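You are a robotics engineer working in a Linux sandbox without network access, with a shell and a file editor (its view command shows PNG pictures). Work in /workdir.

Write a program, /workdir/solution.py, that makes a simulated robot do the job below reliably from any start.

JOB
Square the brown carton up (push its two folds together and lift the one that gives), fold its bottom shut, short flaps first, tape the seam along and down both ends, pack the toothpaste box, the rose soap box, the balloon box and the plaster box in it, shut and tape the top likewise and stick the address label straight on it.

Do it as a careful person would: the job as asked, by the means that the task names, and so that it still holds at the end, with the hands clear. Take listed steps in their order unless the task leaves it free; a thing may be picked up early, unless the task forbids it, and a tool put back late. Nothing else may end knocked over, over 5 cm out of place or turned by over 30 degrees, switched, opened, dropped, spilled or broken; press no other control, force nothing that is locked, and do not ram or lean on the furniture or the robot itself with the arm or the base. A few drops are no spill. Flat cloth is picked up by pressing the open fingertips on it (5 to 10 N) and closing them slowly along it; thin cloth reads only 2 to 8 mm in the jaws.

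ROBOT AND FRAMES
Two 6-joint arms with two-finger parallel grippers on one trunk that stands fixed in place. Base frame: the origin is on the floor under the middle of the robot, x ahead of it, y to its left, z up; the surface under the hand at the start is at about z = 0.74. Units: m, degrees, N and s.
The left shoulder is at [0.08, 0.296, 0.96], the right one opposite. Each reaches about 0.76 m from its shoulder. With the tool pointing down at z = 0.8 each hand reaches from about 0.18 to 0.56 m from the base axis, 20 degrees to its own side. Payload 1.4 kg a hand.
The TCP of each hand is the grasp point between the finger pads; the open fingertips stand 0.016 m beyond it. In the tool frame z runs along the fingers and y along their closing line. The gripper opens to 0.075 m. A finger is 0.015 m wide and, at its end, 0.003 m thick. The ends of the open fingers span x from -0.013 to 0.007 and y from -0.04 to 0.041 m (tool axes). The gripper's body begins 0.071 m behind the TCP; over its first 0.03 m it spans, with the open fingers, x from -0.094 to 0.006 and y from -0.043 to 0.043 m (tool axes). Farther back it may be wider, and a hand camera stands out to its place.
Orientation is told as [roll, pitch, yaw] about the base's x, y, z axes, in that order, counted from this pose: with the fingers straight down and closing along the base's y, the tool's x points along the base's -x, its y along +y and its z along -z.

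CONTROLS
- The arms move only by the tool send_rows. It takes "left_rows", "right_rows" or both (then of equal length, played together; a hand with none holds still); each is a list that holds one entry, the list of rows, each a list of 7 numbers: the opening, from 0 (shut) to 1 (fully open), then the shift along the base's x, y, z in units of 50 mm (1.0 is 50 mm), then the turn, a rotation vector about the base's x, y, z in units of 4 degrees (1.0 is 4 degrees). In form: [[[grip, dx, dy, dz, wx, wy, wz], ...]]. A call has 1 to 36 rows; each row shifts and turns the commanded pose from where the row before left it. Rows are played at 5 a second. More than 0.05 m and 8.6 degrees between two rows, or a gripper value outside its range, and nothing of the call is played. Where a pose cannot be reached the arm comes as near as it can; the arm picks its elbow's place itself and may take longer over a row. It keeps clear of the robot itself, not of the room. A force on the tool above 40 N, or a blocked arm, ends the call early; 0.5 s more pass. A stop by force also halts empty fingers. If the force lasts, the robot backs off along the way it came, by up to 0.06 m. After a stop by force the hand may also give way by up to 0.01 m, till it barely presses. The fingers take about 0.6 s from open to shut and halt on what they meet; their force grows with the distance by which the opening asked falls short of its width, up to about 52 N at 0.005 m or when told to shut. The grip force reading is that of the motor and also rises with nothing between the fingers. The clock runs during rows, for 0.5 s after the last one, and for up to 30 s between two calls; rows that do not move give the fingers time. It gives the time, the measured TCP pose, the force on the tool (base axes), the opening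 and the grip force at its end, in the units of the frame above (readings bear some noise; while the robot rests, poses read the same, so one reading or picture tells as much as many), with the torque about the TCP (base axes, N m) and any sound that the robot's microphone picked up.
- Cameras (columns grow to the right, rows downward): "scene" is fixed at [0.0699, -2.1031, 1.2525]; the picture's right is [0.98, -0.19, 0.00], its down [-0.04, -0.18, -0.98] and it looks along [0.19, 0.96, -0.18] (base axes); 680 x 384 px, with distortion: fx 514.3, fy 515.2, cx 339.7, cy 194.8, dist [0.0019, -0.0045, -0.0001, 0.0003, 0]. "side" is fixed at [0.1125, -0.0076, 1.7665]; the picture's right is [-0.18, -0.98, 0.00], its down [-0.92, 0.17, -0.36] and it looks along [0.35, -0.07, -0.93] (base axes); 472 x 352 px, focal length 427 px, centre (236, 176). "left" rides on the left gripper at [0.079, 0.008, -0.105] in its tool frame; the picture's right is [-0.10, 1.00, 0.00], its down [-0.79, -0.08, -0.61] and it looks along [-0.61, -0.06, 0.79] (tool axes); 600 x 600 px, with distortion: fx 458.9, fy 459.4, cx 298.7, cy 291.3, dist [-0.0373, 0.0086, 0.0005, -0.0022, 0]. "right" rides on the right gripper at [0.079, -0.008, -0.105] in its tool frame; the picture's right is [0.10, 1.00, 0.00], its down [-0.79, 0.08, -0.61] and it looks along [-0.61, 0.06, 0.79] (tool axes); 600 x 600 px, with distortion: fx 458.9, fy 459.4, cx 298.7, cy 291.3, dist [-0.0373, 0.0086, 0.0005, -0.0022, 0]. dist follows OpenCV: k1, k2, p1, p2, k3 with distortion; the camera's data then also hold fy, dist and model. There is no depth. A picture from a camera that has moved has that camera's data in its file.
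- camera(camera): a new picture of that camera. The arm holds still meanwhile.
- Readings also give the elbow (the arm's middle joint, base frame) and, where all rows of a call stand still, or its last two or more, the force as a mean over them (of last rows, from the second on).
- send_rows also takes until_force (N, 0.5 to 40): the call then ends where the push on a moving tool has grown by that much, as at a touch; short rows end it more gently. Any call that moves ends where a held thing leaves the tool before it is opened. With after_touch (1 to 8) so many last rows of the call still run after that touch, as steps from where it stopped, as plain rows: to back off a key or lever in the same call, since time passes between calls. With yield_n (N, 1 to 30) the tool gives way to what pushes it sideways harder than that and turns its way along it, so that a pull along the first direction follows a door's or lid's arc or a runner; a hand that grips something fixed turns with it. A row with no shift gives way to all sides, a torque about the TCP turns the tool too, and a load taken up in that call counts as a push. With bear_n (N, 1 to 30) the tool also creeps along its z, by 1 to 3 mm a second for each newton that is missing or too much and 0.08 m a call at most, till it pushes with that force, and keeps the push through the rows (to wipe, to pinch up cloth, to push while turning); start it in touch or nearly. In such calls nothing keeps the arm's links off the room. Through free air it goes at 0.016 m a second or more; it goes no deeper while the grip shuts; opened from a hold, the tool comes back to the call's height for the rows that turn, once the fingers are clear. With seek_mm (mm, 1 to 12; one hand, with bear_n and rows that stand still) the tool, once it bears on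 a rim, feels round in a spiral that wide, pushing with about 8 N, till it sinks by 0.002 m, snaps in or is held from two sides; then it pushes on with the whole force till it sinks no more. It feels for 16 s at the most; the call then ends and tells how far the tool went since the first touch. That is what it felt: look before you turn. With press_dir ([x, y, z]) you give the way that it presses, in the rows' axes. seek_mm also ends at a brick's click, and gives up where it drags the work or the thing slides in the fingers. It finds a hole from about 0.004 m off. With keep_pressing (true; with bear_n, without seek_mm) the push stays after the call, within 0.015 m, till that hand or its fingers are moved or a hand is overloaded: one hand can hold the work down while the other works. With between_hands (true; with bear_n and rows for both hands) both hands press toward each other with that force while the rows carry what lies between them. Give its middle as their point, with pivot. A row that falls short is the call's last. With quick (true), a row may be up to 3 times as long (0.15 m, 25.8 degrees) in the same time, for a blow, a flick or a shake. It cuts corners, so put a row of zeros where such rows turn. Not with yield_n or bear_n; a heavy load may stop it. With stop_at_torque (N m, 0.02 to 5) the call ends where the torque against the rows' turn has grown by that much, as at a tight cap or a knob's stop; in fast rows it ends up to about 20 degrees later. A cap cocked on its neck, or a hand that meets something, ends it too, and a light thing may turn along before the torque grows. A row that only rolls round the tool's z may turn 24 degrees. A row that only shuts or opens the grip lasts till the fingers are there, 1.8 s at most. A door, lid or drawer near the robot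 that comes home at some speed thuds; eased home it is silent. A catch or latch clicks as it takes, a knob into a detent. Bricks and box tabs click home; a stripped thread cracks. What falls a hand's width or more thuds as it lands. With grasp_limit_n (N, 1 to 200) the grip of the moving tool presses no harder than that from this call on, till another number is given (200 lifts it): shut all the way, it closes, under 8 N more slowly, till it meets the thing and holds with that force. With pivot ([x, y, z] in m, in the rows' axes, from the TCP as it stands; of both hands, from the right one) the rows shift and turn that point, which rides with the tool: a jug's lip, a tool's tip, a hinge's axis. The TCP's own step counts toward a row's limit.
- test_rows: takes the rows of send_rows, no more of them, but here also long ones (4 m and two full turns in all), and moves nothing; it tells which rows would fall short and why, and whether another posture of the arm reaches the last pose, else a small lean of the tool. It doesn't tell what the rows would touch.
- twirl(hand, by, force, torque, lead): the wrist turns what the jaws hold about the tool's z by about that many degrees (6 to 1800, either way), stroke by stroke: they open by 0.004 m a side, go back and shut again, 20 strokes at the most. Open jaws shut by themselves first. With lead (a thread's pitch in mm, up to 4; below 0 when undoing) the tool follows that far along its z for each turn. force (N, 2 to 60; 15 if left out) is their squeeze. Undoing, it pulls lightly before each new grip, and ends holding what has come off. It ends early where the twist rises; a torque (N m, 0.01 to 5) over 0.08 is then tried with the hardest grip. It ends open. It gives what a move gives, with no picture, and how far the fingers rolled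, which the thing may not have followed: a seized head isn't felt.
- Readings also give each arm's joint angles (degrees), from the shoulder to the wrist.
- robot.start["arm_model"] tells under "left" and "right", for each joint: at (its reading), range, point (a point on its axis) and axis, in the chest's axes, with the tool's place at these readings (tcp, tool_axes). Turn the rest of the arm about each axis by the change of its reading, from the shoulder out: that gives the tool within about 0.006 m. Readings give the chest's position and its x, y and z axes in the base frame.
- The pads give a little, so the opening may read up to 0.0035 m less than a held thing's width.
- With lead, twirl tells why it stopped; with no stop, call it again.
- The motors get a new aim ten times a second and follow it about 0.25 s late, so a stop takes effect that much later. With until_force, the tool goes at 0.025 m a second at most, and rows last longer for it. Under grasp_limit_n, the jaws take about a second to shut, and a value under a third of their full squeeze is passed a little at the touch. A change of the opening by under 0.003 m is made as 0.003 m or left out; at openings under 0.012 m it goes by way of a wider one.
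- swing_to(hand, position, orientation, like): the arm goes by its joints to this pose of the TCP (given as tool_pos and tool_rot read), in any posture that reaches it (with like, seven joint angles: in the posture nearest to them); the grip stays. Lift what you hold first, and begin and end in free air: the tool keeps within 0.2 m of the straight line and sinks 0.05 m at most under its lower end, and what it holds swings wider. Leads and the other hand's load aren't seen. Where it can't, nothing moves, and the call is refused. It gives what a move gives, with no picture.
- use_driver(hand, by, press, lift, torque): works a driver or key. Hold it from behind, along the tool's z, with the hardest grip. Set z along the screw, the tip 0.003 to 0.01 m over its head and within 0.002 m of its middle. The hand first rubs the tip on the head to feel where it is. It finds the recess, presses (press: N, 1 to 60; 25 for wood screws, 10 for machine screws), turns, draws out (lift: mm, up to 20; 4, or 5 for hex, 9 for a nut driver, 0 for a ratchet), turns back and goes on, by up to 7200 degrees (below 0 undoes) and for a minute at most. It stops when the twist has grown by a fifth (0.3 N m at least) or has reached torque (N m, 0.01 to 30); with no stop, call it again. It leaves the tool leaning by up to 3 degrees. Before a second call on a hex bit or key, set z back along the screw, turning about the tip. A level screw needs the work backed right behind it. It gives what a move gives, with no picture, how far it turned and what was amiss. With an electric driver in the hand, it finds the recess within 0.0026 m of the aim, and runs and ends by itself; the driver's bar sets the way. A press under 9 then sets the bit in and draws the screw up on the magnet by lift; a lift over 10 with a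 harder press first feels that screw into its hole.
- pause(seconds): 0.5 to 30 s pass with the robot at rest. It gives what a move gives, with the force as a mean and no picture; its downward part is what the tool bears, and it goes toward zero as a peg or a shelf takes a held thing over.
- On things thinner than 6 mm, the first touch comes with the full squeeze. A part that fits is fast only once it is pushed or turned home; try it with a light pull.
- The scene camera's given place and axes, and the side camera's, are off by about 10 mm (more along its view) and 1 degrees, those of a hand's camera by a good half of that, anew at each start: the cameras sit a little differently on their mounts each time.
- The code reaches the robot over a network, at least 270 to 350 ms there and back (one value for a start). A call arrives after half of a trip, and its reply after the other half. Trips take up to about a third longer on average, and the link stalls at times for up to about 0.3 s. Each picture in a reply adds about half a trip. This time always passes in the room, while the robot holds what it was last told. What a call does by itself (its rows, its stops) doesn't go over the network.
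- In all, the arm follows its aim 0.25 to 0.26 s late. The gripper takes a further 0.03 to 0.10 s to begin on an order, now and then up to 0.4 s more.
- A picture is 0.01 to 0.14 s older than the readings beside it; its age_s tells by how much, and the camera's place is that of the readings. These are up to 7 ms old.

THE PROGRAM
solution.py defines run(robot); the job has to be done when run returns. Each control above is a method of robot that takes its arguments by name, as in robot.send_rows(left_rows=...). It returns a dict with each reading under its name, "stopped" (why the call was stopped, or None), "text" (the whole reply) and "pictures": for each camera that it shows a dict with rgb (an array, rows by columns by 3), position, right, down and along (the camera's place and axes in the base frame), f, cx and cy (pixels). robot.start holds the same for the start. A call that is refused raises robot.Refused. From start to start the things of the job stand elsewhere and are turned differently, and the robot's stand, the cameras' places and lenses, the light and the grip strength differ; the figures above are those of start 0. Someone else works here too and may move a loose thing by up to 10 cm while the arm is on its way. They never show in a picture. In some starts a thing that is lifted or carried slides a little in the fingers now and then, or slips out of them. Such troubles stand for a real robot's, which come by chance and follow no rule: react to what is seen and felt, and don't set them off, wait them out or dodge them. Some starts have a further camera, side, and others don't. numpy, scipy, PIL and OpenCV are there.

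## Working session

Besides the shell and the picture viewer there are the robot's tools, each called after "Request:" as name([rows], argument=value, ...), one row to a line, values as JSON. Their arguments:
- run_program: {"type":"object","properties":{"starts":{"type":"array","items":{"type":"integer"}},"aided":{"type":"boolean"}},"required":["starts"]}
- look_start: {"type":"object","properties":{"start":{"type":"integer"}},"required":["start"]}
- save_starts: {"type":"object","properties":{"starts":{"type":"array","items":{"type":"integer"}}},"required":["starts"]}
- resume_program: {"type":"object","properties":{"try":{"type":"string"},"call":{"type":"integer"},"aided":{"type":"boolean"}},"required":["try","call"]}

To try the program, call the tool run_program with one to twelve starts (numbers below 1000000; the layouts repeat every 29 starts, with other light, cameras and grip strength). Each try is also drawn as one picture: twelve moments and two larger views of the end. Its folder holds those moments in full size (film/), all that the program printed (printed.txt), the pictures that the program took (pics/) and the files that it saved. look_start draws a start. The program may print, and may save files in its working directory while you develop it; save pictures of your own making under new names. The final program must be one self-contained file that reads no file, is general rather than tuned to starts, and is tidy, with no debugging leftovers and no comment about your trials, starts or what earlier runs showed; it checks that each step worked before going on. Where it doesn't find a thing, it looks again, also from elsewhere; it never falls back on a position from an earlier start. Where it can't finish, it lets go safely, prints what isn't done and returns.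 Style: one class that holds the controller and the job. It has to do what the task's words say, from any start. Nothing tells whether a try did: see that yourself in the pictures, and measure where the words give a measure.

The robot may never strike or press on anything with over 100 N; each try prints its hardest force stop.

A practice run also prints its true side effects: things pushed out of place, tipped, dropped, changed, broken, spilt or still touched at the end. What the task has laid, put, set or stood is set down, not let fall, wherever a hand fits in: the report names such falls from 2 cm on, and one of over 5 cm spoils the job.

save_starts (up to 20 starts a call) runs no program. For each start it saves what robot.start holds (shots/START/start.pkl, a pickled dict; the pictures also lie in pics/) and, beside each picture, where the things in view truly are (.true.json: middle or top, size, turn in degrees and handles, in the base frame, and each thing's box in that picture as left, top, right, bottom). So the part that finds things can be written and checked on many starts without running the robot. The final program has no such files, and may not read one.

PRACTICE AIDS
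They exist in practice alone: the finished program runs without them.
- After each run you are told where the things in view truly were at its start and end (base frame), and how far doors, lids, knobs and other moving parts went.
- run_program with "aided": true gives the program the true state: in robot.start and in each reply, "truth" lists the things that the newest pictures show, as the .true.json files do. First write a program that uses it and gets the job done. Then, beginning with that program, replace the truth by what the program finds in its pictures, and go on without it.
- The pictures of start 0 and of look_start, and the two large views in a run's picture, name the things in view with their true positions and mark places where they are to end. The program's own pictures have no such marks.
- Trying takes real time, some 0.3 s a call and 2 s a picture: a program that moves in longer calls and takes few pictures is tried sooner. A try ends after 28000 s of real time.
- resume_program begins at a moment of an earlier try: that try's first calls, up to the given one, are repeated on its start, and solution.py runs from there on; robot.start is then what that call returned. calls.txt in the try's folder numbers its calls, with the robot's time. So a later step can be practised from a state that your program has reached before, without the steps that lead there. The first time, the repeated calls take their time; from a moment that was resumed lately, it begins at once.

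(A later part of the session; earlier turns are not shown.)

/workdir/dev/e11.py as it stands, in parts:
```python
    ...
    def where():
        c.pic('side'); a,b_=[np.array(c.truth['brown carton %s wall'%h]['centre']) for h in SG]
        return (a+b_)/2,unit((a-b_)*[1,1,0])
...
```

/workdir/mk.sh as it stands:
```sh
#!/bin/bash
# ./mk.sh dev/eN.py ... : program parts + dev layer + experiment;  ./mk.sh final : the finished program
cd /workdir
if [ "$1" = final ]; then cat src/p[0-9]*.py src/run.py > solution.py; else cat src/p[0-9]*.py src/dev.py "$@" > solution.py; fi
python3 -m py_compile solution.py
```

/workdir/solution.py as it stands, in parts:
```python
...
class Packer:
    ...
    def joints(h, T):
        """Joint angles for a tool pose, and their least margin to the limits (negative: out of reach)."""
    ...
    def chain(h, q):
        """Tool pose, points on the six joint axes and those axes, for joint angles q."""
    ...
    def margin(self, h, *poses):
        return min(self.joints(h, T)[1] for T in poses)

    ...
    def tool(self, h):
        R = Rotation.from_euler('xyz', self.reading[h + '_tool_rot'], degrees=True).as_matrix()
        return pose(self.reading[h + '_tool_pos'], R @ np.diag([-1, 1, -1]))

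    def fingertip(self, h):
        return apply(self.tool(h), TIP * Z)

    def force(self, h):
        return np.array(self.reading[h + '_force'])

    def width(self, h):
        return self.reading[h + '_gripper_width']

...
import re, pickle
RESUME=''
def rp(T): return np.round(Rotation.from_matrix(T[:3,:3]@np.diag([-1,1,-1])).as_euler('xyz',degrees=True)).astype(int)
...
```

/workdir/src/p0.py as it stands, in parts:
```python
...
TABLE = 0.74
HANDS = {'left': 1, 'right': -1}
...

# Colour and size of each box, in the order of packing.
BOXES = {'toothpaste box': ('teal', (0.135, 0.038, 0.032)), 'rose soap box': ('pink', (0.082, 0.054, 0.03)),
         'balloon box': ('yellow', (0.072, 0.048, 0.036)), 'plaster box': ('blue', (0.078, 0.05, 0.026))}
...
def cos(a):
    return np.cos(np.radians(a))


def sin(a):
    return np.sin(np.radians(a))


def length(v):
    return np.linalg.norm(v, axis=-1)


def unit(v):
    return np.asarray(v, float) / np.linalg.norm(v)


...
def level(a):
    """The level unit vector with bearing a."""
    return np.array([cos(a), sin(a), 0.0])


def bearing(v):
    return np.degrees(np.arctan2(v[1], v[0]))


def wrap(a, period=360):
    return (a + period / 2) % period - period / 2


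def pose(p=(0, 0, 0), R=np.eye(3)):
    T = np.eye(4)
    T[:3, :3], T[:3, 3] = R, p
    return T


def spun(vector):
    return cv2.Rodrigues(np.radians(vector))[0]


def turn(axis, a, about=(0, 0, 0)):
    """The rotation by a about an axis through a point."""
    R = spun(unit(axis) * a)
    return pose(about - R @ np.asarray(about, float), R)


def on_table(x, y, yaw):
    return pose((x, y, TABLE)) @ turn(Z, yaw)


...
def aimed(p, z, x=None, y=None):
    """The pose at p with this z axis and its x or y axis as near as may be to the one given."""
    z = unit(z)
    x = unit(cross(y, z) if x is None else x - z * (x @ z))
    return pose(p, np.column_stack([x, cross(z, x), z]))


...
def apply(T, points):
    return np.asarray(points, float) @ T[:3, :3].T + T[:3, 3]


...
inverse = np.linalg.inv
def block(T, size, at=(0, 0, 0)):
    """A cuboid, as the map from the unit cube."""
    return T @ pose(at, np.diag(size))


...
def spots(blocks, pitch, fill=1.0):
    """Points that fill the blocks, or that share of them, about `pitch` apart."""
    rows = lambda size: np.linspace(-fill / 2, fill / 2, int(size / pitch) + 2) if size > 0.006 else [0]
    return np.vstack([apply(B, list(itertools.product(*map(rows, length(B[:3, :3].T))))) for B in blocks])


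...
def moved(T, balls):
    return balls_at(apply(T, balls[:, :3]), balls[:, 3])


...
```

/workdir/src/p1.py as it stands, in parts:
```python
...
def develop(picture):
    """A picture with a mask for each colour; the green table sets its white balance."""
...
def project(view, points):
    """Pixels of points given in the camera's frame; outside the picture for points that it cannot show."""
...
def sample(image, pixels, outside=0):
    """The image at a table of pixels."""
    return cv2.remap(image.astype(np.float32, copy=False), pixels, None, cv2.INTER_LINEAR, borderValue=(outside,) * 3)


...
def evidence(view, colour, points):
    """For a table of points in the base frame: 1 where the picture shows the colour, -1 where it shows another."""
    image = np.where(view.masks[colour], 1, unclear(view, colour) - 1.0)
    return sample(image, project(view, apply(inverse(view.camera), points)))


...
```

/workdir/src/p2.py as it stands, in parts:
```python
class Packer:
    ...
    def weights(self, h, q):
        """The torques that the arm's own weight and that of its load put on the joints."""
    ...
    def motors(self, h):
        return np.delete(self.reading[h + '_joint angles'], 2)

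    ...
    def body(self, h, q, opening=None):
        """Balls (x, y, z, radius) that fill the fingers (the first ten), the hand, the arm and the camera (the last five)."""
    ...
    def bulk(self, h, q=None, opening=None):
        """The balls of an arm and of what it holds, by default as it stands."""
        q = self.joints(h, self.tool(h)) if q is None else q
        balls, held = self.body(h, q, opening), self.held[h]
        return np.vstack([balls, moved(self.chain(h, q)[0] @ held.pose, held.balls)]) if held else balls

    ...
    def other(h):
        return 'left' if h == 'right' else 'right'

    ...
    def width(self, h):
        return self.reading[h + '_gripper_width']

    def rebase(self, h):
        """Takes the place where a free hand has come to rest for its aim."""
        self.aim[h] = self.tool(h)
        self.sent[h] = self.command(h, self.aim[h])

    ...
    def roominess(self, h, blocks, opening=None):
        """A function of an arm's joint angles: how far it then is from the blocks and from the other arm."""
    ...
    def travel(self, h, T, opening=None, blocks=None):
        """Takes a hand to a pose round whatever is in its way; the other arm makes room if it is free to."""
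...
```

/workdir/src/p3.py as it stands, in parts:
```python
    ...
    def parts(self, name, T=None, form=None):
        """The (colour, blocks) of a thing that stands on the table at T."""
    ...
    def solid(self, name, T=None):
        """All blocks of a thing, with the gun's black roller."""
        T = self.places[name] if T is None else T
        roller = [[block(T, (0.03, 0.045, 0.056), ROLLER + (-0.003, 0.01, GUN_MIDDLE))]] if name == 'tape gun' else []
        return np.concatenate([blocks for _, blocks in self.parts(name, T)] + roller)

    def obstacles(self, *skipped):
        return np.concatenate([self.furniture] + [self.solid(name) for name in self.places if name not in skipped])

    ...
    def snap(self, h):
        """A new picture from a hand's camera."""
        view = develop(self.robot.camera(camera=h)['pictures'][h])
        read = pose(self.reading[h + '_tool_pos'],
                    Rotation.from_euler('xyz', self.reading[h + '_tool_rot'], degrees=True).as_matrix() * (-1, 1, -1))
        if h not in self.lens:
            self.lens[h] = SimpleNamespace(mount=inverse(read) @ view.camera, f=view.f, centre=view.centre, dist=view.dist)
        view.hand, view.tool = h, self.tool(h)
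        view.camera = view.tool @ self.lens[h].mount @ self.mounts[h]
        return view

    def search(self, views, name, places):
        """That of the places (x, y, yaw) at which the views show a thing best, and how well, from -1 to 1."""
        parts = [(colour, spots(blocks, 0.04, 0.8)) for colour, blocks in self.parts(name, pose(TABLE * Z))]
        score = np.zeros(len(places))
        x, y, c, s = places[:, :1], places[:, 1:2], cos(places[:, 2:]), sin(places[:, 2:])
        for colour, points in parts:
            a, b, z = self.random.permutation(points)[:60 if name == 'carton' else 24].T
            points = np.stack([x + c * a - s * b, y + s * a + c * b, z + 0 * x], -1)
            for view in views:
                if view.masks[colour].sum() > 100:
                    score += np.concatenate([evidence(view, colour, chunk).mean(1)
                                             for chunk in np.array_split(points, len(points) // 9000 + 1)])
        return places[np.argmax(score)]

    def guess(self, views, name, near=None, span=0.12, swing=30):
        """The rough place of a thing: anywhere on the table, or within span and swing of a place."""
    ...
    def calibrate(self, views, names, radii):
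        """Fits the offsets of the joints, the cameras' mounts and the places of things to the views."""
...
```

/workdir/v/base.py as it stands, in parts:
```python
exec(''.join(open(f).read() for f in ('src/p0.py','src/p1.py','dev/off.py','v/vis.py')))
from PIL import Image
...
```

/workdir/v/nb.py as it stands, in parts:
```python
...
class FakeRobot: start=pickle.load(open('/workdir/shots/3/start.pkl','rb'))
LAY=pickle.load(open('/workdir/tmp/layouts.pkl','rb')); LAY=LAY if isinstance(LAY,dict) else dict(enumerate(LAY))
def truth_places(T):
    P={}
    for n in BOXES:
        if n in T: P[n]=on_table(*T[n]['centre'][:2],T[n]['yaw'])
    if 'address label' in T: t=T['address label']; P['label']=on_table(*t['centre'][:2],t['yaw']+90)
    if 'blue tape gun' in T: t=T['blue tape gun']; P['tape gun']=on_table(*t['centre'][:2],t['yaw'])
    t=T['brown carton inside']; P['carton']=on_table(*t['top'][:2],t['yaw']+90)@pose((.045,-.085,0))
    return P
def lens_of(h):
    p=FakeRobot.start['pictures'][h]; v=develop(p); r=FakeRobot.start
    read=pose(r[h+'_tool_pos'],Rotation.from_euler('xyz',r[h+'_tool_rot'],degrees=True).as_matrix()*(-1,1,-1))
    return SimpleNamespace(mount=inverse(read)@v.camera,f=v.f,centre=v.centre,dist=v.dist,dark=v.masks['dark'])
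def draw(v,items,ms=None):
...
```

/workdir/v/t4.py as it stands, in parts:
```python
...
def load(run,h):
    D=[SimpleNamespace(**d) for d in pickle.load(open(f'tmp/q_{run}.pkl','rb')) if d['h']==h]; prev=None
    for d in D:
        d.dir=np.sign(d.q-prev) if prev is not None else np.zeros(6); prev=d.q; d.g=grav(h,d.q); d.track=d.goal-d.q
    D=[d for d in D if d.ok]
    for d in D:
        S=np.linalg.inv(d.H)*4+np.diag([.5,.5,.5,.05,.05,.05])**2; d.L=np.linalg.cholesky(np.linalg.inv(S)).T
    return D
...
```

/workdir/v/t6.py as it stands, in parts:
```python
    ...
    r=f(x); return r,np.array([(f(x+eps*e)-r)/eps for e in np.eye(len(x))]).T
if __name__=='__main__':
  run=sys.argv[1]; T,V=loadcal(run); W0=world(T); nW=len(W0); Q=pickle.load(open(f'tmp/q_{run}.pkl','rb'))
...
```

```bash
cd /workdir; python3 - <<'EOF'
s=open('src/p0.py').read()
s=s.replace("""
# Colour and size of each box""","""# Joint angles from which either hand overlooks its half of the table, varied enough to reveal the arm's errors.
SURVEY = [[20, 0, 140, -25, 60, -95], [45, -5, 140, 20, 130, -75], [40, -10, 105, 65, 80, 10], [15, 50, 50, 65, 45, -45],
          [30, 30, 80, 75, 135, -100], [-30, 0, 120, 75, 55, -70], [-30, 0, 120, 45, 55, 65]]

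# Colour and size of each box""")
open('src/p0.py','w').write(s)
s=open('src/p3.py').read()
s=s.replace('''        view.hand, view.tool = h, self.tool(h)
''','''        view.hand, view.tool = h, self.tool(h)
        view.angles = self.joints(h, view.tool) - self.offsets[h]
''')
s=s.replace('"""That of the places (x, y, yaw) at which the views show a thing best, and how well, from -1 to 1."""','"""That of the places (x, y, yaw) at which the views show a thing best."""')
s=s.replace('''        x, y, c, s = places[:, :1]''','''        if name == 'plaster box' and 'tape gun' in self.places:
            gun = spots(self.solid('tape gun'), 0.03)
            score -= 9 * (length(places[:, None, :2] - gun[:, :2]).min(1) < 0.02)
        x, y, c, s = places[:, :1]''')
s+='''    def refine(self, views, name, T):
        """Fits a thing near T to the views and, if they show it surely, notes its place and form."""
        def unpack(x):
            form = self.carton
            if len(x) > 3:
                form = SimpleNamespace(**{**vars(form), 'shear': form.shear + x[3], 'upper': form.upper + x[4:]})
            return T @ pose((*x[:2], 0)) @ turn(Z, x[2]), form
        cameras, spread = np.array([view.camera for view in views]), [0.02, 0.02, 10]
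        if name == 'carton' and self.carton.shear < 80:
            spread += [8] + 4 * [0.1 if self.carton.upper.min() > 80 else 8]
        x, doubt, agreeing = fit(views, lambda x: (cameras, self.parts(name, *unpack(x))), spread, (16, 10, 6, 4, 3))
        T, form = unpack(x)
        signs = np.concatenate([evidence(view, colour, spots(blocks, 0.02, 0.8)[None])[0]
                                for colour, blocks in self.parts(name, T, form) for view in views])
        self.note(name, T, doubt, agreeing, signs.sum() / (np.abs(signs).sum() + 1))
        if agreeing < 12 or doubt[:2].max() > 0.002 or doubt[2] > 2.5 or signs.sum() < 0.4 * np.abs(signs).sum():
            return False
        self.places[name], self.carton = T, form
        return True

    def note(self, *a):
        pass

    def in_sight(self, h, q, points, others):
        """The share of the points that a hand's camera shows at joint angles q, past the balls of the arms."""
        lens = self.lens[h]
        camera = self.chain(h, q)[0] @ lens.mount
        balls = moved(inverse(camera), np.vstack([self.bulk(h, q, 1 if not self.held[h] else None), others]))
        balls = balls[balls[:, 2] > 0.03]
        rays = apply(inverse(camera), points)
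        along = np.clip(rays @ balls[:, :3].T / length(rays)[:, None] ** 2, 0, 1)
        free = (length(along[..., None] * rays[:, None] - balls[:, :3]) > 1.1 * balls[:, 3]).all(1)
        return (free & (np.abs(project(lens, rays) - lens.centre) < 0.95 * lens.centre).all(1)).mean()

    def look(self, h, points, earlier=(), slope=(35, 85)):
        """Takes a hand to where it sees the points, from another side than the earlier views, and takes a picture."""
        middle, size = points.mean(0), length(points - points.mean(0)).max()
        points, now, others = self.random.permutation(points)[:40], self.joints(h, self.aim[h]), self.bulk(self.other(h))
        room, ranked = self.roominess(h, self.obstacles(), 1), []
        for _ in range(4000):
            around, down, roll, nod, far = self.random.uniform((0, slope[0], 0, 0, 0.17 + size), (360, slope[1], 360, 22, 0.3 + 1.4 * size))
            sight = cos(down) * level(around) - sin(down) * Z
            T = aimed(middle - far * sight, sight, x=level(roll)) @ turn(X, -nod) @ inverse(self.lens[h].mount)
            if self.margin(h, T) > 6 and room(q := self.joints(h, T)) > 0.03:
                alike = max([0] + [sight @ unit(middle - view.camera[:3, 3]) - 0.6 for view in earlier])
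                ranked.append((self.in_sight(h, q, points, others) - alike - 0.5 * far - 0.001 * length(q - now), T))
                if len(ranked) == 60:
                    break
        if ranked:
            self.travel(h, max(ranked, key=lambda entry: entry[0])[1], None if self.held[h] else 1)
        return self.snap(h)

    def find(self, name, *hands, least=1):
        """Looks for a thing, first where it was, then from other sides and all over the table."""
        views = []
        for attempt in range(6):
            h, last = hands[attempt % len(hands)], self.places.get(name)
            if last is not None and attempt < least + 2:
                views.append(self.look(h, spots(self.solid(name), 0.04, 1 + 0.5 * (attempt >= least)), views))
            else:
                x, y = self.random.uniform((0.35, 0.1), (0.55, 0.45)) * (1, HANDS[h])
                views.append(self.look(h, spots([block(on_table(x, y, 0), (0.3, 0.3, 0.01))], 0.06), views))
            if len(views) >= least and self.spot(views, name, anywhere=last is None or attempt >= least + 2):
                return self.places[name]
        raise RuntimeError(f'the {name} is not to be seen')

    def spot(self, views, name, anywhere=False):
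        """Whether the views show a thing surely, near its last place or anywhere; notes where."""
        return self.refine(views, name, self.guess(views, name, None if anywhere else self.places[name]))

    def chart(self, views):
        """Finds the table's edges and what stands along its back."""
        xs, ys = np.arange(0.12, 1.0, 0.01), np.arange(-0.9, 0.9, 0.01)
        grid = np.stack(np.broadcast_arrays(xs[:, None], ys, TABLE), -1)
        seen = lambda colour: sum(sample(v.masks[colour], project(v, apply(inverse(v.camera), grid))) for v in views)
        green, white = seen('green'), seen('white')
        top = cv2.morphologyEx(np.uint8((green > 0.9) & (green > 0.5 * white)), cv2.MORPH_OPEN, np.ones((5, 5)))
        rows, columns = np.nonzero(top.sum(1) > 15)[0], np.nonzero(top.sum(0) > 12)[0]
        if not len(rows) or not len(columns):
            raise RuntimeError('the table is not to be seen')
        standing = cv2.morphologyEx(np.uint8((white > 0.9) & (green < 0.5)), cv2.MORPH_OPEN, np.ones((3, 3)))
        feet = []
        for band in np.array_split(np.arange(columns[0], columns[-1]), 13):
            behind = [x for x, row in zip(xs, standing[:, band]) if row.any() and x > xs[rows[0]] + 0.3]
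            if 'label' in self.places and np.abs(ys[band] - self.places['label'][1, 3]).min() < 0.1:
                behind = [x for x in behind if x > self.places['label'][0, 3] + 0.1]
            feet.append((min(behind + [0.95]), ys[band].mean(), 0.01 * len(band) + 0.01))
        self.table = SimpleNamespace(near=xs[rows[0]], far=min(0.8, max(x for x, _, _ in feet)), right=ys[columns[0]], left=ys[columns[-1]])
        return [block(pose((x, y, TABLE)) @ turn(Y, 15), (0.2, width, 0.29), (0.1, 0, 0.145)) for x, y, width in feet]

    def survey(self):
        """Overlooks the table, learns the errors of arms and cameras from that, and finds all things."""
        unknown = np.array(self.furniture + [block(on_table(0.5, 0, 0), (0.8, 1.8, 0.1), 0.05 * Z),
                                             block(on_table(0.6, 0, 0) @ turn(Y, 20), (0.3, 1.0, 0.3), (0.15, 0, 0.15))])
        views, hands = [], sorted(HANDS, key=lambda h: HANDS[h] * self.aim[h][1, 3])
        for q, h in itertools.product(SURVEY, hands):
            self.travel(h, self.chain(h, np.array(q, float))[0], 1, unknown)
            views.append(self.snap(h))
        self.places['carton'] = self.guess(views, 'carton')
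        self.calibrate(views, ['carton'], (60, 40, 25, 15, 8))
        self.chart(views)
        names = ['tape gun', 'label', *BOXES]
        for name in names:
            self.places[name] = self.guess(views, name)
        self.calibrate(views, ['carton'] + names, (20, 12, 8))
        for name in names:
            if not self.spot(views, name, anywhere=True):
                del self.places[name]
        doubt, agreeing = self.calibrate(views, list(self.places), (6, 4, 3))
        self.note('calibration', doubt, agreeing)
        if agreeing < 300:
            raise RuntimeError('the flat carton is not to be seen')
        self.furniture += self.chart(views)
        for h in HANDS:
            self.rebase(h)
        for name in names:
            if name not in self.places:
                self.find(name, *sorted(HANDS, reverse=name in ('tape gun', 'plaster box')))
        self.views = views

'''
open('src/p3.py','w').write(s)
EOF
cat > src/dev.py <<'EOF'


import re, pickle, time, traceback
RESUME=''
np.set_printoptions(suppress=True,linewidth=170,precision=1)
def mm(v): return np.round(np.array(v)*1000).astype(int)
TN={'carton':'brown carton right wall','label':'address label','tape gun':'blue tape gun'}
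class Tap:
    Refused=None
    def __init__(s,robot): s.r=robot; s.start=robot.start; s.Refused=robot.Refused; s.n=0; s.truth={}; s.fresh=[]; s.note(robot.start,'start',{})
    def note(s,rep,name,kw):
        if rep.get('truth') is not None and rep.get('pictures'):
            for t in rep['truth']: s.truth[t['name']]=t
            s.fresh=[t['name'] for t in rep['truth']]
        r=dict(rep); r['pictures']={k:{a:b for a,b in p.items() if a!='rgb'} for k,p in (rep.get('pictures') or {}).items()}
        with open('replies.pkl','ab') as f: pickle.dump((s.n,name,kw,r),f)
    def __getattr__(s,name):
        def call(**kw):
            rep=getattr(s.r,name)(**kw); s.n+=1; s.note(rep,name,kw)
            if name=='send_rows':
                if rep['stopped'] and 'as much as was asked' not in rep['stopped']: print(f"   STOP #{s.n}",rep['stopped'][:120])
                for l in rep['text'].split('\n'):
                    if l and not re.match(r"(heard|stops so|clock|left_|right_|chest|left joints|right joints|stopped)",l): print(f"   >> #{s.n}",l[:160])
            return rep
        return call
class Dev(Packer):
    verbose=False
    def __init__(s,robot):
        super().__init__(robot if getattr(robot,'plain',0) else Tap(robot)); s.stage=0
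        if RESUME and robot.start['clock']>1:
            st,n,truth=pickle.loads(bytes.fromhex(RESUME)); s.__dict__.update(st); s.robot.n=n; s.robot.truth=truth
    def save(s):
        with open('state.pkl','ab') as f: pickle.dump(({k:v for k,v in s.__dict__.items() if k not in ('robot','reading','views')},s.robot.n,s.robot.truth),f)
    def play(s,paths,**kw):
        for h,P in paths.items():
            m,T=min(((s.margin(h,T),T) for T,_ in P),key=lambda a:a[0])
            if m<-4: print(f"   !! #{s.robot.n} reach {h} {m:.0f}",mm(T[:3,3]),np.round(s.joints(h,T)).astype(int))
        ok=super().play(paths,**kw); s.save(); return ok
    def true_place(s,name):
        T=s.robot.truth
        if name=='carton':
            if not all(f'brown carton {w} wall' in s.robot.fresh for w in ('left','right')): return None
            a,b=[np.array(T[f'brown carton {w} wall']['centre']) for w in ('left','right')]; return on_table(*((a+b)/2)[:2],wrap(bearing(a-b)-90,180))
        t=T.get(TN.get(name,name))
        if t and t['name'] in s.robot.fresh: return on_table(*t['centre'][:2],t['yaw']+90*(name=='label'))
    def err(s,name,T=None):
        T=s.places[name] if T is None else T; P=s.true_place(name)
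        return '?' if P is None else f"{mm(T[:2,3]-P[:2,3])}{wrap(bearing(T[:,0])-bearing(P[:,0]),180):.1f}"
    def note(s,name,*a):
        if not s.verbose: return
        if name=='calibration': print('  cal',a[1],[s.offsets[h] for h in HANDS])
        else: print('  ',name,mm(a[0][:2,3]),'%.0f'%bearing(a[0][:,0]),'err',s.err(name,a[0]),'sd %.1f %.1f n %d ev %.2f'%(a[1][:2].max()*1000,a[1][2],a[2],a[3]))
    def brief(s,*keys):
        o=[]
        for n in sorted(s.robot.fresh):
            t=s.robot.truth[n]
            if any(k in n for k in keys):
                m=''.join(w[0] for w in n.split()[2:]) if 'carton' in n else n.split()[-2]
                o.append(f"{m}:{t['now']:.0f}" if 'now' in t else f"{m or 'C'}:{mm(t.get('centre',t.get('top')))}y{t.get('yaw'):.0f}t{t.get('tilt')}")
        return ' '.join(o)
    def peek(s,*cs):
        for c in cs or ('side',): s.robot.camera(camera=c)
    def at(s,h): return f"{h[0]} tip{mm(s.fingertip(h))} F{np.round(s.force(h)).astype(int)} w{s.width(h)*1000:.0f}"
EOF
cat > rs.py <<'EOF'
#!/usr/bin/env python3
# ./rs.py TRY CALL : after mk.sh, embeds the Dev state of that moment in solution.py
import sys,pickle
tr,call=sys.argv[1],int(sys.argv[2]); best=None
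with open(f'/workdir/runs/{tr}/state.pkl','rb') as f:
    try:
        while True:
            st=pickle.load(f)
            if st[1]<=call: best=st
    except EOFError: pass
best=(best[0],call,best[2]); best[0].pop('stage',None) if len(sys.argv)>3 else None
if len(sys.argv)>3: best[0]['stage']=int(sys.argv[3])
s=open('/workdir/solution.py').read().replace("RESUME=''","RESUME='%s'"%pickle.dumps(best).hex()); open('/workdir/solution.py','w').write(s); print('stage',best[0]['stage'])
EOF
cat > dev/f1.py <<'EOF'
def run(robot):
    c=Dev(robot); t=time.process_time(); c.survey(); c.save(); c.robot.fresh=list(c.robot.truth)
    print('cpu %.0f'%(time.process_time()-t),c.robot.n,vars(c.table),[c.offsets[h] for h in HANDS]); print(*[n[:4]+c.err(n) for n in c.places]); print(mm([B[:2,3] for B in c.furniture[3:]])[:,0]-134)
EOF
./mk.sh dev/f1.py
```

```text
(no output)
```

Request:
run_program(starts=[3,11,16], aided=true)

```text
start 3: the program crashed; ended at 5 s after 1 calls; force stops 0; side effects: none; picture: runs/063_start3/film.png
truly, at the start (base frame, m): toothpaste box middle [0.31, 0.191, 0.756], turned 104.0 degrees; brown carton inside top [0.405, -0.005, 0.828], turned -90.0 degrees; rose soap box middle [0.419, 0.245, 0.755], turned 168.0 degrees; balloon box middle [0.351, 0.367, 0.758], turned 138.0 degrees; plaster box middle [0.335, -0.37, 0.753], turned -93.0 degrees; address label middle [0.535, 0.24, 0.815], turned -90.0 degrees; blue tape gun middle [0.484, -0.441, 0.769], turned 10.0 degrees; brown carton right bottom flap middle [0.36, -0.21, 0.745], turned to -0.0 degrees (shut 90.0, open 0.0); brown carton back bottom flap middle [0.356, -0.175, 0.752], turned to 0.0 degrees (shut 90.0, open 0.0); brown carton right wall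 middle [0.45, -0.21, 0.745], turned to 2.0 degrees (shut 90.0, open 0.0); brown carton back wall middle [0.45, -0.175, 0.752], turned to 178.0 degrees (shut 90.0, open 0.0); brown carton right top flap middle [0.54, -0.21, 0.745], turned to -0.0 degrees (shut 90.0, open 0.0); brown carton back top flap middle [0.544, -0.175, 0.752], turned to 0.0 degrees (shut 90.0, open 0.0)
truly, at the end (base frame, m): toothpaste box middle [0.31, 0.191, 0.756], turned 104.0 degrees; brown carton inside top [0.405, -0.005, 0.828], turned -90.0 degrees; rose soap box middle [0.419, 0.245, 0.755], turned 168.0 degrees; balloon box middle [0.351, 0.367, 0.758], turned 138.0 degrees; plaster box middle [0.335, -0.37, 0.753], turned -93.0 degrees; address label middle [0.535, 0.24, 0.815], turned -90.0 degrees; brown carton back wall middle [0.45, -0.175, 0.752], turned to 178.0 degrees (shut 90.0, open 0.0); brown carton back top flap middle [0.544, -0.175, 0.752], turned to 0.0 degrees (shut 90.0, open 0.0); brown carton back bottom flap middle [0.356, -0.175, 0.752], turned to 0.0 degrees (shut 90.0, open 0.0); brown carton right wall middle [0.45, -0.21, 0.745], turned to 2.0 degrees (shut 90.0, open 0.0); brown carton left wall middle [0.45, 0.03, 0.749], turned to 2.0 degrees (shut 90.0, open 0.0); brown carton right top flap middle [0.54, -0.21, 0.745], turned to -0.0 degrees (shut 90.0, open 0.0); brown carton right bottom flap middle [0.36, -0.21, 0.745], turned to -0.0 degrees (shut 90.0, open 0.0); brown carton front top flap middle [0.544, -0.005, 0.742], turned to 0.0 degrees (shut 90.0, open 0.0); brown carton front bottom flap middle [0.356, -0.005, 0.742], turned to 0.0 degrees (shut 90.0, open 0.0); brown carton left top flap middle [0.54, 0.03, 0.749], turned to 0.0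 degrees (shut 90.0, open 0.0)
truly, parts that move: brown carton right bottom flap turns from 90 (shut) to 0 (open) degrees: -0 at the start, -0 to -0 on the way, -0 at the end; brown carton back bottom flap turns from 90 (shut) to 0 (open) degrees: 0 at the start, 0 to 0 on the way, 0 at the end; brown carton right wall turns from 90 (shut) to 0 (open) degrees: 2 at the start, 2 to 2 on the way, 2 at the end; brown carton back wall turns from 90 (shut) to 0 (open) degrees: 178 at the start, 178 to 178 on the way, 178 at the end; brown carton right top flap turns from 90 (shut) to 0 (open) degrees: -0 at the start, -0 to -0 on the way, -0 at the end; brown carton back top flap turns from 90 (shut) to 0 (open) degrees: 0 at the start, 0 to 0 on the way, 0 at the end; brown carton left wall turns from 90 (shut) to 0 (open) degrees: 2 at the start, 2 to 2 on the way, 2 at the end; brown carton front top flap turns from 90 (shut) to 0 (open) degrees: 0 at the start, 0 to 0 on the way, 0 at the end
Traceback (most recent call last):
  File "solution.py", line 829, in run
    c=Dev(robot); t=time.process_time(); c.survey(); c.save(); c.robot.fresh=list(c.robot.truth)
                                         ~~~~~~~~^^
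  File "solution.py", line 741, in survey
    self.travel(h, self.chain(h, np.array(q, float))[0], 1, unknown)
    ~~~~~~~~~~~^^^^^^^^^^^^^^^^^^^^^^^^^^^^^^^^^^^^^^^^^^^^^^^^^^^^^
  File "solution.py", line 540, in travel
    done = self.play({h: path})
  File "solution.py", line 802, in play
    ok=super().play(paths,**kw); s.save(); return ok
                                 ~~~~~~^^
  File "solution.py", line 797, in save
    with open('state.pkl','ab') as f: pickle.dump(({k:v for k,v in s.__dict__.items() if k not in ('robot','reading','views')},s.robot.n,s.robot.truth),f)
                                      ~~~~~~~~~~~^^^^^^^^^^^^^^^^^^^^^^^^^^^^^^^^^^^^^^^^^^^^^^^^^^^^^^^^^^^^^^^^^^^^^^^^^^^^^^^^^^^^^^^^^^^^^^^^^^^^^^^^^
AttributeError: Can't get local object 'Robot.__getattr__.<locals>.call'

start 11: the program crashed; ended at 6 s after 1 calls; force stops 0; side effects: none; picture: runs/063_start11/film.png
truly, at the start (base frame, m): brown carton middle [0.471, 0.157, 0.742], turned -72.0 degrees; toothpaste box middle [0.441, 0.538, 0.756], turned -126.0 degrees; brown carton inside top [0.428, 0.143, 0.828], turned -72.0 degrees; rose soap box middle [0.527, 0.372, 0.755], turned -98.0 degrees; balloon box middle [0.685, 0.5, 0.758], turned 23.0 degrees; plaster box middle [0.529, -0.199, 0.753], turned -103.0 degrees; address label middle [0.694, 0.359, 0.815], turned -114.0 degrees; brown carton back bottom flap middle [0.433, -0.034, 0.752], turned to 0.0 degrees (shut 90.0, open 0.0); brown carton right bottom flap middle [0.448, -0.066, 0.745], turned to -0.0 degrees (shut 90.0, open 0.0); brown carton front bottom flap middle [0.382, 0.128, 0.742], turned to 0.0 degrees (shut 90.0, open 0.0); brown carton left bottom flap middle [0.375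, 0.163, 0.749], turned to 0.0 degrees (shut 90.0, open 0.0); brown carton left wall middle [0.46, 0.19, 0.749], turned to 2.0 degrees (shut 90.0, open 0.0); brown carton left top flap middle [0.546, 0.217, 0.749], turned to 0.0 degrees (shut 90.0, open 0.0); brown carton back wall middle [0.523, -0.005, 0.752], turned to 178.0 degrees (shut 90.0, open 0.0); brown carton right wall middle [0.534, -0.039, 0.745], turned to 2.0 degrees (shut 90.0, open 0.0); brown carton front top flap middle [0.56, 0.185, 0.742], turned to 0.0 degrees (shut 90.0, open 0.0)
truly, at the end (base frame, m): brown carton middle [0.471, 0.157, 0.742], turned -72.0 degrees; toothpaste box middle [0.441, 0.538, 0.756], turned -126.0 degrees; brown carton inside top [0.428, 0.143, 0.828], turned -72.0 degrees; rose soap box middle [0.527, 0.372, 0.755], turned -98.0 degrees; balloon box middle [0.685, 0.5, 0.758], turned 23.0 degrees; plaster box middle [0.529, -0.199, 0.753], turned -103.0 degrees; address label middle [0.694, 0.359, 0.815], turned -114.0 degrees; brown carton right bottom flap middle [0.448, -0.066, 0.745], turned to -0.0 degrees (shut 90.0, open 0.0); brown carton back bottom flap middle [0.433, -0.034, 0.752], turned to 0.0 degrees (shut 90.0, open 0.0); brown carton right wall middle [0.534, -0.039, 0.745], turned to 2.0 degrees (shut 90.0, open 0.0); brown carton back wall middle [0.523, -0.005, 0.752], turned to 178.0 degrees (shut 90.0, open 0.0); brown carton right top flap middle [0.619, -0.011, 0.745], turned to -0.0 degrees (shut 90.0, open 0.0); brown carton back top flap middle [0.612, 0.023, 0.752], turned to 0.0 degrees (shut 90.0, open 0.0); brown carton left bottom flap middle [0.375, 0.163, 0.749], turned to 0.0 degrees (shut 90.0, open 0.0); brown carton left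 wall middle [0.46, 0.19, 0.749], turned to 2.0 degrees (shut 90.0, open 0.0); brown carton left top flap middle [0.546, 0.217, 0.749], turned to 0.0 degrees (shut 90.0, open 0.0)
truly, parts that move: brown carton back bottom flap turns from 90 (shut) to 0 (open) degrees: 0 at the start, 0 to 0 on the way, 0 at the end; brown carton right bottom flap turns from 90 (shut) to 0 (open) degrees: -0 at the start, -0 to -0 on the way, -0 at the end; brown carton front bottom flap turns from 90 (shut) to 0 (open) degrees: 0 at the start, 0 to 0 on the way, 0 at the end; brown carton left bottom flap turns from 90 (shut) to 0 (open) degrees: 0 at the start, 0 to 0 on the way, 0 at the end; brown carton left wall turns from 90 (shut) to 0 (open) degrees: 2 at the start, 2 to 2 on the way, 2 at the end; brown carton left top flap turns from 90 (shut) to 0 (open) degrees: 0 at the start, 0 to 0 on the way, 0 at the end; brown carton back wall turns from 90 (shut) to 0 (open) degrees: 178 at the start, 178 to 178 on the way, 178 at the end; brown carton right wall turns from 90 (shut) to 0 (open) degrees: 2 at the start, 2 to 2 on the way, 2 at the end
Traceback (most recent call last):
  File "solution.py", line 829, in run
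    c=Dev(robot); t=time.process_time(); c.survey(); c.save(); c.robot.fresh=list(c.robot.truth)
                                         ~~~~~~~~^^
  File "solution.py", line 741, in survey
    self.travel(h, self.chain(h, np.array(q, float))[0], 1, unknown)
    ~~~~~~~~~~~^^^^^^^^^^^^^^^^^^^^^^^^^^^^^^^^^^^^^^^^^^^^^^^^^^^^^
  File "solution.py", line 540, in travel
    done = self.play({h: path})
  File "solution.py", line 802, in play
    ok=super().play(paths,**kw); s.save(); return ok
                                 ~~~~~~^^
  File "solution.py", line 797, in save
    with open('state.pkl','ab') as f: pickle.dump(({k:v for k,v in s.__dict__.items() if k not in ('robot','reading','views')},s.robot.n,s.robot.truth),f)
                                      ~~~~~~~~~~~^^^^^^^^^^^^^^^^^^^^^^^^^^^^^^^^^^^^^^^^^^^^^^^^^^^^^^^^^^^^^^^^^^^^^^^^^^^^^^^^^^^^^^^^^^^^^^^^^^^^^^^^^
AttributeError: Can't get local object 'Robot.__getattr__.<locals>.call'

start 16: the program crashed; ended at 6 s after 1 calls; force stops 0; side effects: none; picture: runs/063_start16/film.png
truly, at the start (base frame, m): brown carton middle [0.462, -0.055, 0.742], turned -78.0 degrees; toothpaste box middle [0.29, 0.231, 0.756], turned -101.0 degrees; brown carton inside top [0.419, -0.064, 0.828], turned -78.0 degrees; rose soap box middle [0.281, 0.093, 0.755], turned -126.0 degrees; balloon box middle [0.396, 0.215, 0.758], turned 3.0 degrees; plaster box middle [0.312, -0.293, 0.753], turned -99.0 degrees; address label middle [0.498, 0.211, 0.815], turned -77.0 degrees; brown carton left bottom flap middle [0.367, -0.039, 0.749], turned to 0.0 degrees (shut 90.0, open 0.0); brown carton front bottom flap middle [0.371, -0.074, 0.742], turned to 0.0 degrees (shut 90.0, open 0.0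); label feeder middle [0.524, 0.217, 0.777], turned -77.0 degrees; brown carton left wall middle [0.455, -0.021, 0.749], turned to 2.0 degrees (shut 90.0, open 0.0); brown carton back bottom flap middle [0.405, -0.24, 0.752], turned to 0.0 degrees (shut 90.0, open 0.0); brown carton right bottom flap middle [0.415, -0.274, 0.745], turned to -0.0 degrees (shut 90.0, open 0.0); brown carton back wall middle [0.496, -0.222, 0.752], turned to 178.0 degrees (shut 90.0, open 0.0); brown carton left top flap middle [0.544, -0.003, 0.749], turned to 0.0 degrees (shut 90.0, open 0.0); brown carton right wall middle [0.504, -0.256, 0.745], turned to 2.0 degrees (shut 90.0, open 0.0)
truly, at the end (base frame, m): brown carton middle [0.462, -0.055, 0.742], turned -78.0 degrees; toothpaste box middle [0.29, 0.231, 0.756], turned -101.0 degrees; brown carton inside top [0.419, -0.064, 0.828], turned -78.0 degrees; rose soap box middle [0.281, 0.093, 0.755], turned -126.0 degrees; balloon box middle [0.396, 0.215, 0.758], turned 3.0 degrees; plaster box middle [0.312, -0.293, 0.753], turned -99.0 degrees; address label middle [0.498, 0.211, 0.815], turned -77.0 degrees; brown carton left wall middle [0.455, -0.021, 0.749], turned to 2.0 degrees (shut 90.0, open 0.0); brown carton front bottom flap middle [0.371, -0.074, 0.742], turned to 0.0 degrees (shut 90.0, open 0.0); brown carton left bottom flap middle [0.367, -0.039, 0.749], turned to 0.0 degrees (shut 90.0, open 0.0); brown carton back wall middle [0.496, -0.222, 0.752], turned to 178.0 degrees (shut 90.0, open 0.0); brown carton front top flap middle [0.554, -0.036, 0.742], turned to 0.0 degrees (shut 90.0, open 0.0); brown carton left top flap middle [0.544, -0.003, 0.749], turned to 0.0 degrees (shut 90.0, open 0.0);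 brown carton back bottom flap middle [0.405, -0.24, 0.752], turned to 0.0 degrees (shut 90.0, open 0.0); brown carton back top flap middle [0.588, -0.203, 0.752], turned to 0.0 degrees (shut 90.0, open 0.0); brown carton right wall middle [0.504, -0.256, 0.745], turned to 2.0 degrees (shut 90.0, open 0.0)
truly, parts that move: brown carton left bottom flap turns from 90 (shut) to 0 (open) degrees: 0 at the start, 0 to 0 on the way, 0 at the end; brown carton front bottom flap turns from 90 (shut) to 0 (open) degrees: 0 at the start, 0 to 0 on the way, 0 at the end; brown carton left wall turns from 90 (shut) to 0 (open) degrees: 2 at the start, 2 to 2 on the way, 2 at the end; brown carton back bottom flap turns from 90 (shut) to 0 (open) degrees: 0 at the start, 0 to 0 on the way, 0 at the end; brown carton right bottom flap turns from 90 (shut) to 0 (open) degrees: -0 at the start, -0 to -0 on the way, -0 at the end; brown carton back wall turns from 90 (shut) to 0 (open) degrees: 178 at the start, 178 to 178 on the way, 178 at the end; brown carton left top flap turns from 90 (shut) to 0 (open) degrees: 0 at the start, 0 to 0 on the way, 0 at the end; brown carton right wall turns from 90 (shut) to 0 (open) degrees: 2 at the start, 2 to 2 on the way, 2 at the end
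Traceback (most recent call last):
  File "solution.py", line 829, in run
    c=Dev(robot); t=time.process_time(); c.survey(); c.save(); c.robot.fresh=list(c.robot.truth)
                                         ~~~~~~~~^^
  File "solution.py", line 741, in survey
    self.travel(h, self.chain(h, np.array(q, float))[0], 1, unknown)
    ~~~~~~~~~~~^^^^^^^^^^^^^^^^^^^^^^^^^^^^^^^^^^^^^^^^^^^^^^^^^^^^^
  File "solution.py", line 540, in travel
    done = self.play({h: path})
  File "solution.py", line 802, in play
    ok=super().play(paths,**kw); s.save(); return ok
                                 ~~~~~~^^
  File "solution.py", line 797, in save
    with open('state.pkl','ab') as f: pickle.dump(({k:v for k,v in s.__dict__.items() if k not in ('robot','reading','views')},s.robot.n,s.robot.truth),f)
                                      ~~~~~~~~~~~^^^^^^^^^^^^^^^^^^^^^^^^^^^^^^^^^^^^^^^^^^^^^^^^^^^^^^^^^^^^^^^^^^^^^^^^^^^^^^^^^^^^^^^^^^^^^^^^^^^^^^^^^
AttributeError: Can't get local object 'Robot.__getattr__.<locals>.call'
```

```bash
cd /workdir; sed -i "s/robot if getattr(robot,'plain',0) else Tap(robot)/robot if 'plain' in vars(type(robot)) else Tap(robot)/" src/dev.py
cat > v/lay.py <<'EOF'
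exec(open('v/nb.py').read())
out={}; ims=[]
for k in range(29):
    st=pickle.load(open(f'shots/{k}/start.pkl','rb')); FakeRobot.start=st; c=Packer(FakeRobot); c.places=truth_places(LAY[k]); P=dict(c.places)
    v=develop(st['pictures']['side']); K0=v.camera; parts=[p for n in P if n!='tape gun' for p in c.parts(n)]
    x,d,n=fit([v],lambda x:([K0@pose(x[:3],spun(x[3:]))],parts),[.01,.01,.015,1,1,1],(20,12,8,4,3)); v.camera=K0@pose(x[:3],spun(x[3:]))
    back=c.chart([v])
    if 'tape gun' not in P:
        G=c.guess([v],'tape gun',P['carton']@turn(Z,-bearing(P['carton'][:,0]))@pose((.03,-.36,0)),.14,40); c.places['tape gun']=G; c.refine([v],'tape gun',G); P['tape gun']=c.places['tape gun']
    G=P['tape gun']; feet=np.array([apply(B,(-.5,0,-.5))[:2] for B in back])
    print(k,'car',mm(P['carton'][:2,3]),'gun',mm(G[:2,3]),round(bearing(G[:,0])),'tab',mm([c.table.near,c.table.left,c.table.right]),mm(feet[:,0])//10)
    out[k]=P,c.table,feet
    ims.append(cv2.resize(np.ascontiguousarray(draw(v,[c.solid('tape gun')[8:]])[::-1,::-1]),(330,246)))
pickle.dump(out,open('tmp/lay2.pkl','wb'))
EOF
python3 v/lay.py
```

```text
0 car [503 -63] gun [ 468 -483] -14 tab [ 260  490 -680] [75 75 75 73 72 70 69 67 67 75 75 75 75]
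1 car [530  22] gun [ 556 -320] 13 tab [ 310  650 -530] [95 81 81 80 80 79 78 77 77 79 79 79 80]
2 car [510  28] gun [ 611 -291] 16 tab [ 370  600 -580] [86 86 95 86 83 91 84 85 86 86 86 86 86]
3 car [450 -90] gun [ 484 -441] 10 tab [ 260  500 -680] [75 75 76 76 74 78 74 74 74 73 74 74 74]
4 car [432 -38] gun [ 510 -252] 12 tab [ 260  600 -590] [76 76 76 74 70 72 72 73 75 74 74 74 75]
5 car [387  72] gun [ 431 -262] -3 tab [ 210  650 -450] [71 70 70 63 63 63 63 63 63 68 69 69 69]
6 car [450  60] gun [ 479 -290] 10 tab [ 260  650 -530] [76 76 75 75 74 79 74 74 74 74 74 74 75]
7 car [466  11] gun [ 492 -242] -22 tab [ 260  600 -580] [95 95 75 75 69 69 72 72 74 75 75 75 76]
8 car [456 -67] gun [ 550 -422] 10 tab [ 460  550 -630] [86 86 86 86 80 87 78 78 76 80 86 86 86]
9 car [455 -39] gun [ 578 -351] 30 tab [ 310  550 -630] [95 80 80 80 81 81 82 82 82 79 79 79 80]
10 car [490  63] gun [ 512 -276] 6 tab [ 310  650 -530] [79 79 79 81 82 82 82 81 81 81 79 79 80]
11 car [497  76] gun [ 596 -305] 17 tab [ 360  650 -510] [95 85 85 85 85 85 86 86 87 84 84 84 84]
12 car [507 -67] gun [ 460 -281] 27 tab [ 260  550 -630] [76 76 75 75 74 74 74 74 74 75 74 74 74]
13 car [ 446 -105] gun [ 320 -621] -58 tab [ 260  500 -670] [75 75 75 75 74 74 76 76 77 75 74 74 74]
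14 car [438  31] gun [ 586 -335] -46 tab [ 270  650 -430] [95 95 95 72 69 67 67 64 65 74 74 74 74]
15 car [434   0] gun [ 497 -391] 22 tab [ 320  550 -520] [82 82 81 79 79 77 77 76 75 79 79 79 62]
16 car [ 481 -138] gun [ 402 -540] 21 tab [ 210  450 -730] [70 70 70 70 69 66 66 64 63 69 69 69 70]
17 car [ 433 -114] gun [ 577 -510] -52 tab [ 260  500 -470] [95 95 72 76 67 66 63 62 73 74 74 74 74]
18 car [495  17] gun [ 610 -330] 4 tab [ 330  600 -420] [80 80 77 77 79 79 80 81 80 79 79 79 79]
19 car [498 -82] gun [ 583 -447] 30 tab [ 370  500 -620] [86 86 85 80 80 77 77 75 76 85 85 85 86]
20 car [513 -11] gun [ 463 -293] 6 tab [ 260  600 -580] [75 75 75 75 75 82 76 76 77 74 74 74 74]
21 car [465  63] gun [ 483 -288] -5 tab [ 260  650 -270] [76 72 72 73 71 71 70 70 74 74 74 74 75]
22 car [500 -90] gun [ 522 -433] 17 tab [ 310  500 -680] [81 81 81 81 79 79 79 86 79 79 79 79 79]
23 car [511  47] gun [ 582 -224] 34 tab [ 310  650 -530] [79 78 78 78 80 78 78 76 76 79 79 79 79]
24 car [ 528 -102] gun [ 568 -467] -10 tab [ 310  500 -660] [95 80 80 80 82 78 77 74 74 79 79 79 79]
25 car [450  60] gun [ 484 -291] 10 tab [ 260  650 -530] [75 74 74 74 74 74 74 74 74 73 74 74 74]
26 car [ 510 -102] gun [ 524 -434] 17 tab [ 310  510 -680] [81 81 81 81 79 79 79 79 79 80 80 80 81]
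27 car [506 -69] gun [ 564 -363] 20 tab [ 370  550 -630] [95 85 85 85 83 91 84 84 84 84 84 84 85]
28 car [524  94] gun [ 677 -173] 30 tab [ 360  650 -540] [95 85 85 87 83 83 83 90 84 85 85 85 85]
```

```bash
cd /workdir; cat > v/sim.py <<'EOF'
# offline stand-in robot: perfect tracking, flat-colour renderer; after the survey it draws the program's own belief
exec(open('/workdir/v/nb.py').read()); exec(open('/workdir/src/dev.py').read())
LAY2=pickle.load(open('/workdir/tmp/lay2.pkl','rb'))
RGB={'green':(150,172,152),'brown':(190,148,98),'teal':(40,150,150),'pink':(215,120,155),'yellow':(200,170,50),'blue':(70,120,200),'orange':(200,120,35),'white':(225,220,212),'navy':(22,28,38),'dark':(45,45,45)}
FACES=[np.roll([[-.5,-.5,s],[.5,-.5,s],[.5,.5,s],[-.5,.5,s]],k,1) for k in range(3) for s in (-.5,.5)]
LENSES={h:lens_of(h) for h in HANDS}
class Sim:
    plain=True; Refused=RuntimeError
    def __init__(s,k,seed=0,err=1):
        st=pickle.load(open(f'/workdir/shots/{k}/start.pkl','rb')); rng=np.random.default_rng(seed+100*k); P,tab,feet=LAY2[k]
        s.P=dict(P); s.n=0; s.truth={}; s.fresh=[]; s.c=None; s.belief=False; s.rows=0; s.pics=0
        s.tab=SimpleNamespace(near=min(np.median(feet[[1,2,3,9,10,11,12],0])-.49,.37),left=tab.left,right=tab.left-1.18); s.feet=feet
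        s.q={h:np.delete(st[h+'_joint angles'],2).astype(float) for h in HANDS}; s.cmd={h:Packer.chain(h,s.q[h])[0] for h in HANDS}; s.w={h:1. for h in HANDS}
        s.off={h:err*rng.normal(0,[.7,.7,.7,2,2,2]) for h in HANDS}; s.mnt={h:pose(err*rng.normal(0,[.004,.004,.008]),spun(err*rng.normal(0,.45,3))) for h in HANDS}
        s.start=s.reply(); s.start['clock']=0
        s.back=[block(pose((min(x,s.tab.near+.49),y,TABLE))@turn(Y,25 if 3<=i<=7 else 0),(.15,.095,.28 if 3<=i<=7 else .05),(.075,0,.14 if 3<=i<=7 else .025)) for i,(x,y) in enumerate(feet)]
    def reply(s):
        r=dict(stopped=None,text='heard: rip',clock=s.rows/5)
        for h in HANDS:
            T=Packer.chain(h,s.q[h])[0]; r.update({h+'_tool_pos':T[:3,3],h+'_tool_rot':Rotation.from_matrix(T[:3,:3]*(-1,1,-1)).as_euler('xyz',degrees=True),h+'_force':[0,0,0],h+'_gripper_width':JAW*s.w[h],h+'_joint angles':np.insert(s.q[h],2,0),h+'_finger_force':0})
        return r
    def true(s,h):
        q=s.q[h]+s.off[h]; return q+LINK_SAG*sum(s.c.weights(h,q))
    def send_rows(s,**kw):
        s.n+=1; n=len(next(v for k,v in kw.items() if k.endswith('_rows'))[0]); s.rows+=n; worst=1
        for i in range(n):
            for h in HANDS:
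                if h+'_rows' in kw:
                    r=np.array(kw[h+'_rows'][0][i]); s.w[h]=r[0]; s.cmd[h]=pose(s.cmd[h][:3,3]+.05*r[1:4],spun(4*r[4:])@s.cmd[h][:3,:3]); s.q[h]=Packer.joints(h,s.cmd[h])
                    s.q[h]+=np.degrees(s.c.weights(h,s.q[h])[1]/MOTOR_STIFFNESS)
            s.watch()
        return s.reply()
    def watch(s): pass
    def camera(s,camera):
        h=camera; s.n+=1; s.pics+=1
        if h not in HANDS: return {}
        L=LENSES[h]; K=Packer.chain(h,s.true(h))[0]@L.mount@s.mnt[h]; Ki=inverse(K); c=s.c; t=s.tab
        im=np.full((600,600,3),(140,135,130),np.uint8)
        def poly(P,col):
            Q=[]
            for a,b in zip(P,np.roll(P,-1,0)):
                if a[2]>.02: Q.append(a)
                if (a[2]>.02)!=(b[2]>.02): Q.append(a+(b-a)*(.02-a[2])/(b[2]-a[2]))
            if len(Q)>2: Q=np.array(Q); cv2.fillPoly(im,[np.round((Q[:,:2]/Q[:,2:]*L.f+L.centre)*8).astype(np.int32)],col,cv2.LINE_8,3)
        poly(apply(Ki,[[t.near,t.right,TABLE],[t.near+.7,t.right,TABLE],[t.near+.7,t.left,TABLE],[t.near,t.left,TABLE]]),RGB['green'])
        P=c.places if s.belief else s.P; parts=[p for n in P for p in c.parts(n,P[n])]+[('white',s.back)]+s.extra(); F=[]
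        for col,blocks in parts:
            for B in Ki@np.array(blocks):
                eye=inverse(B)[:3,3]
                F+=[(length(apply(B,f).mean(0))-.05*(col=='white'),apply(B,f),RGB[col]) for f in FACES if f.mean(0)@eye>.25]
        for d,Pf,col in sorted(F,key=lambda f:-f[0]): poly(Pf,col)
        o=c.other(h)
        for b in moved(Ki,c.body(o,s.true(o))):
            if b[2]>.06: cv2.circle(im,tuple(int(v) for v in b[:2]/b[2]*L.f+L.centre),int(b[3]/b[2]*459),RGB['dark'],-1)
        im[L.dark]=RGB['dark']; G=Packer.chain(h,s.q[h])[0]@L.mount; s.last=im
        return dict(pictures={h:dict(rgb=im,position=G[:3,3],right=G[:3,0],down=G[:3,1],along=G[:3,2],f=L.f[0],fy=L.f[1],cx=L.centre[0],cy=L.centre[1],dist=np.zeros(5))})
    def extra(s): return []
class SimDev(Dev):
    def __init__(s,robot): robot.c=s; s.held={h:None for h in HANDS}; super().__init__(robot)
    def save(s): pass
    def true_place(s,name): return s.robot.P.get(name)
if __name__=='__main__':
    for k in map(int,sys.argv[1:]):
        r=Sim(k); c=SimDev(r); t=time.process_time(); c.survey()
        print(k,'cpu %.0f'%(time.process_time()-t),r.n,mm(list(vars(c.table).values())),[c.offsets[h]-r.off[h] for h in HANDS],*[n[:4]+c.err(n) for n in c.places])
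EOF
python3 v/sim.py 3 11 > tmp/a 2>&1 & python3 v/sim.py 16 5 > tmp/b 2>&1; wait; tail -n 8 tmp/a tmp/b
```

```text
==> tmp/a <==
3 cpu 14 28 [ 250  740 -680  500] [array([ 0. ,  0. ,  0.1, -0.1, -0. , -0.5]), array([ 0. ,  0.1,  0. , -0. , -0. , -0.2])] cart[0 0]-0.0 tape[0 1]0.0 labe[-1  0]0.1 toot[0 0]-0.0 rose[0 0]0.1 ball[ 0 -1]-0.2 plas[0 1]0.1
11 cpu 14 34 [ 350  800 -530  650] [array([ 0. ,  0. ,  0.1, -0.1, -0. , -0.3]), array([ 0.1,  0.1, -0. ,  0. ,  0. ,  0.3])] cart[-1  0]-0.1 tape[-1  1]0.1 labe[-2 -1]0.2 toot[ 0 -1]-0.3 rose[-1 -1]-0.2 plas[-1  0]0.1 ball[-1 -1]2.1

==> tmp/b <==
16 cpu 14 28 [ 210  700 -720  450] [array([ 0. ,  0.1,  0. , -0. ,  0. , -0.1]), array([ 0.1,  0. ,  0. , -0. , -0. ,  0.1])] cart[-1  1]0.0 tape[0 2]-0.0 labe[-1  0]0.0 toot[0 0]-0.1 rose[0 0]-0.1 ball[0 0]0.0 plas[0 1]-0.0
5 cpu 14 28 [ 200  690 -530  650] [array([ 0. ,  0.1,  0.1, -0.1, -0. , -0.5]), array([ 0. ,  0. ,  0.1, -0. , -0. ,  0.2])] cart[0 0]-0.0 tape[-1  0]0.0 labe[-1 -1]-0.1 toot[ 0 -1]0.1 rose[ 0 -1]-0.2 ball[ 0 -1]0.3 plas[ -4 -32]0.7
```

```bash
cd /workdir; ./mk.sh dev/f1.py
```

```text
(no output)
```

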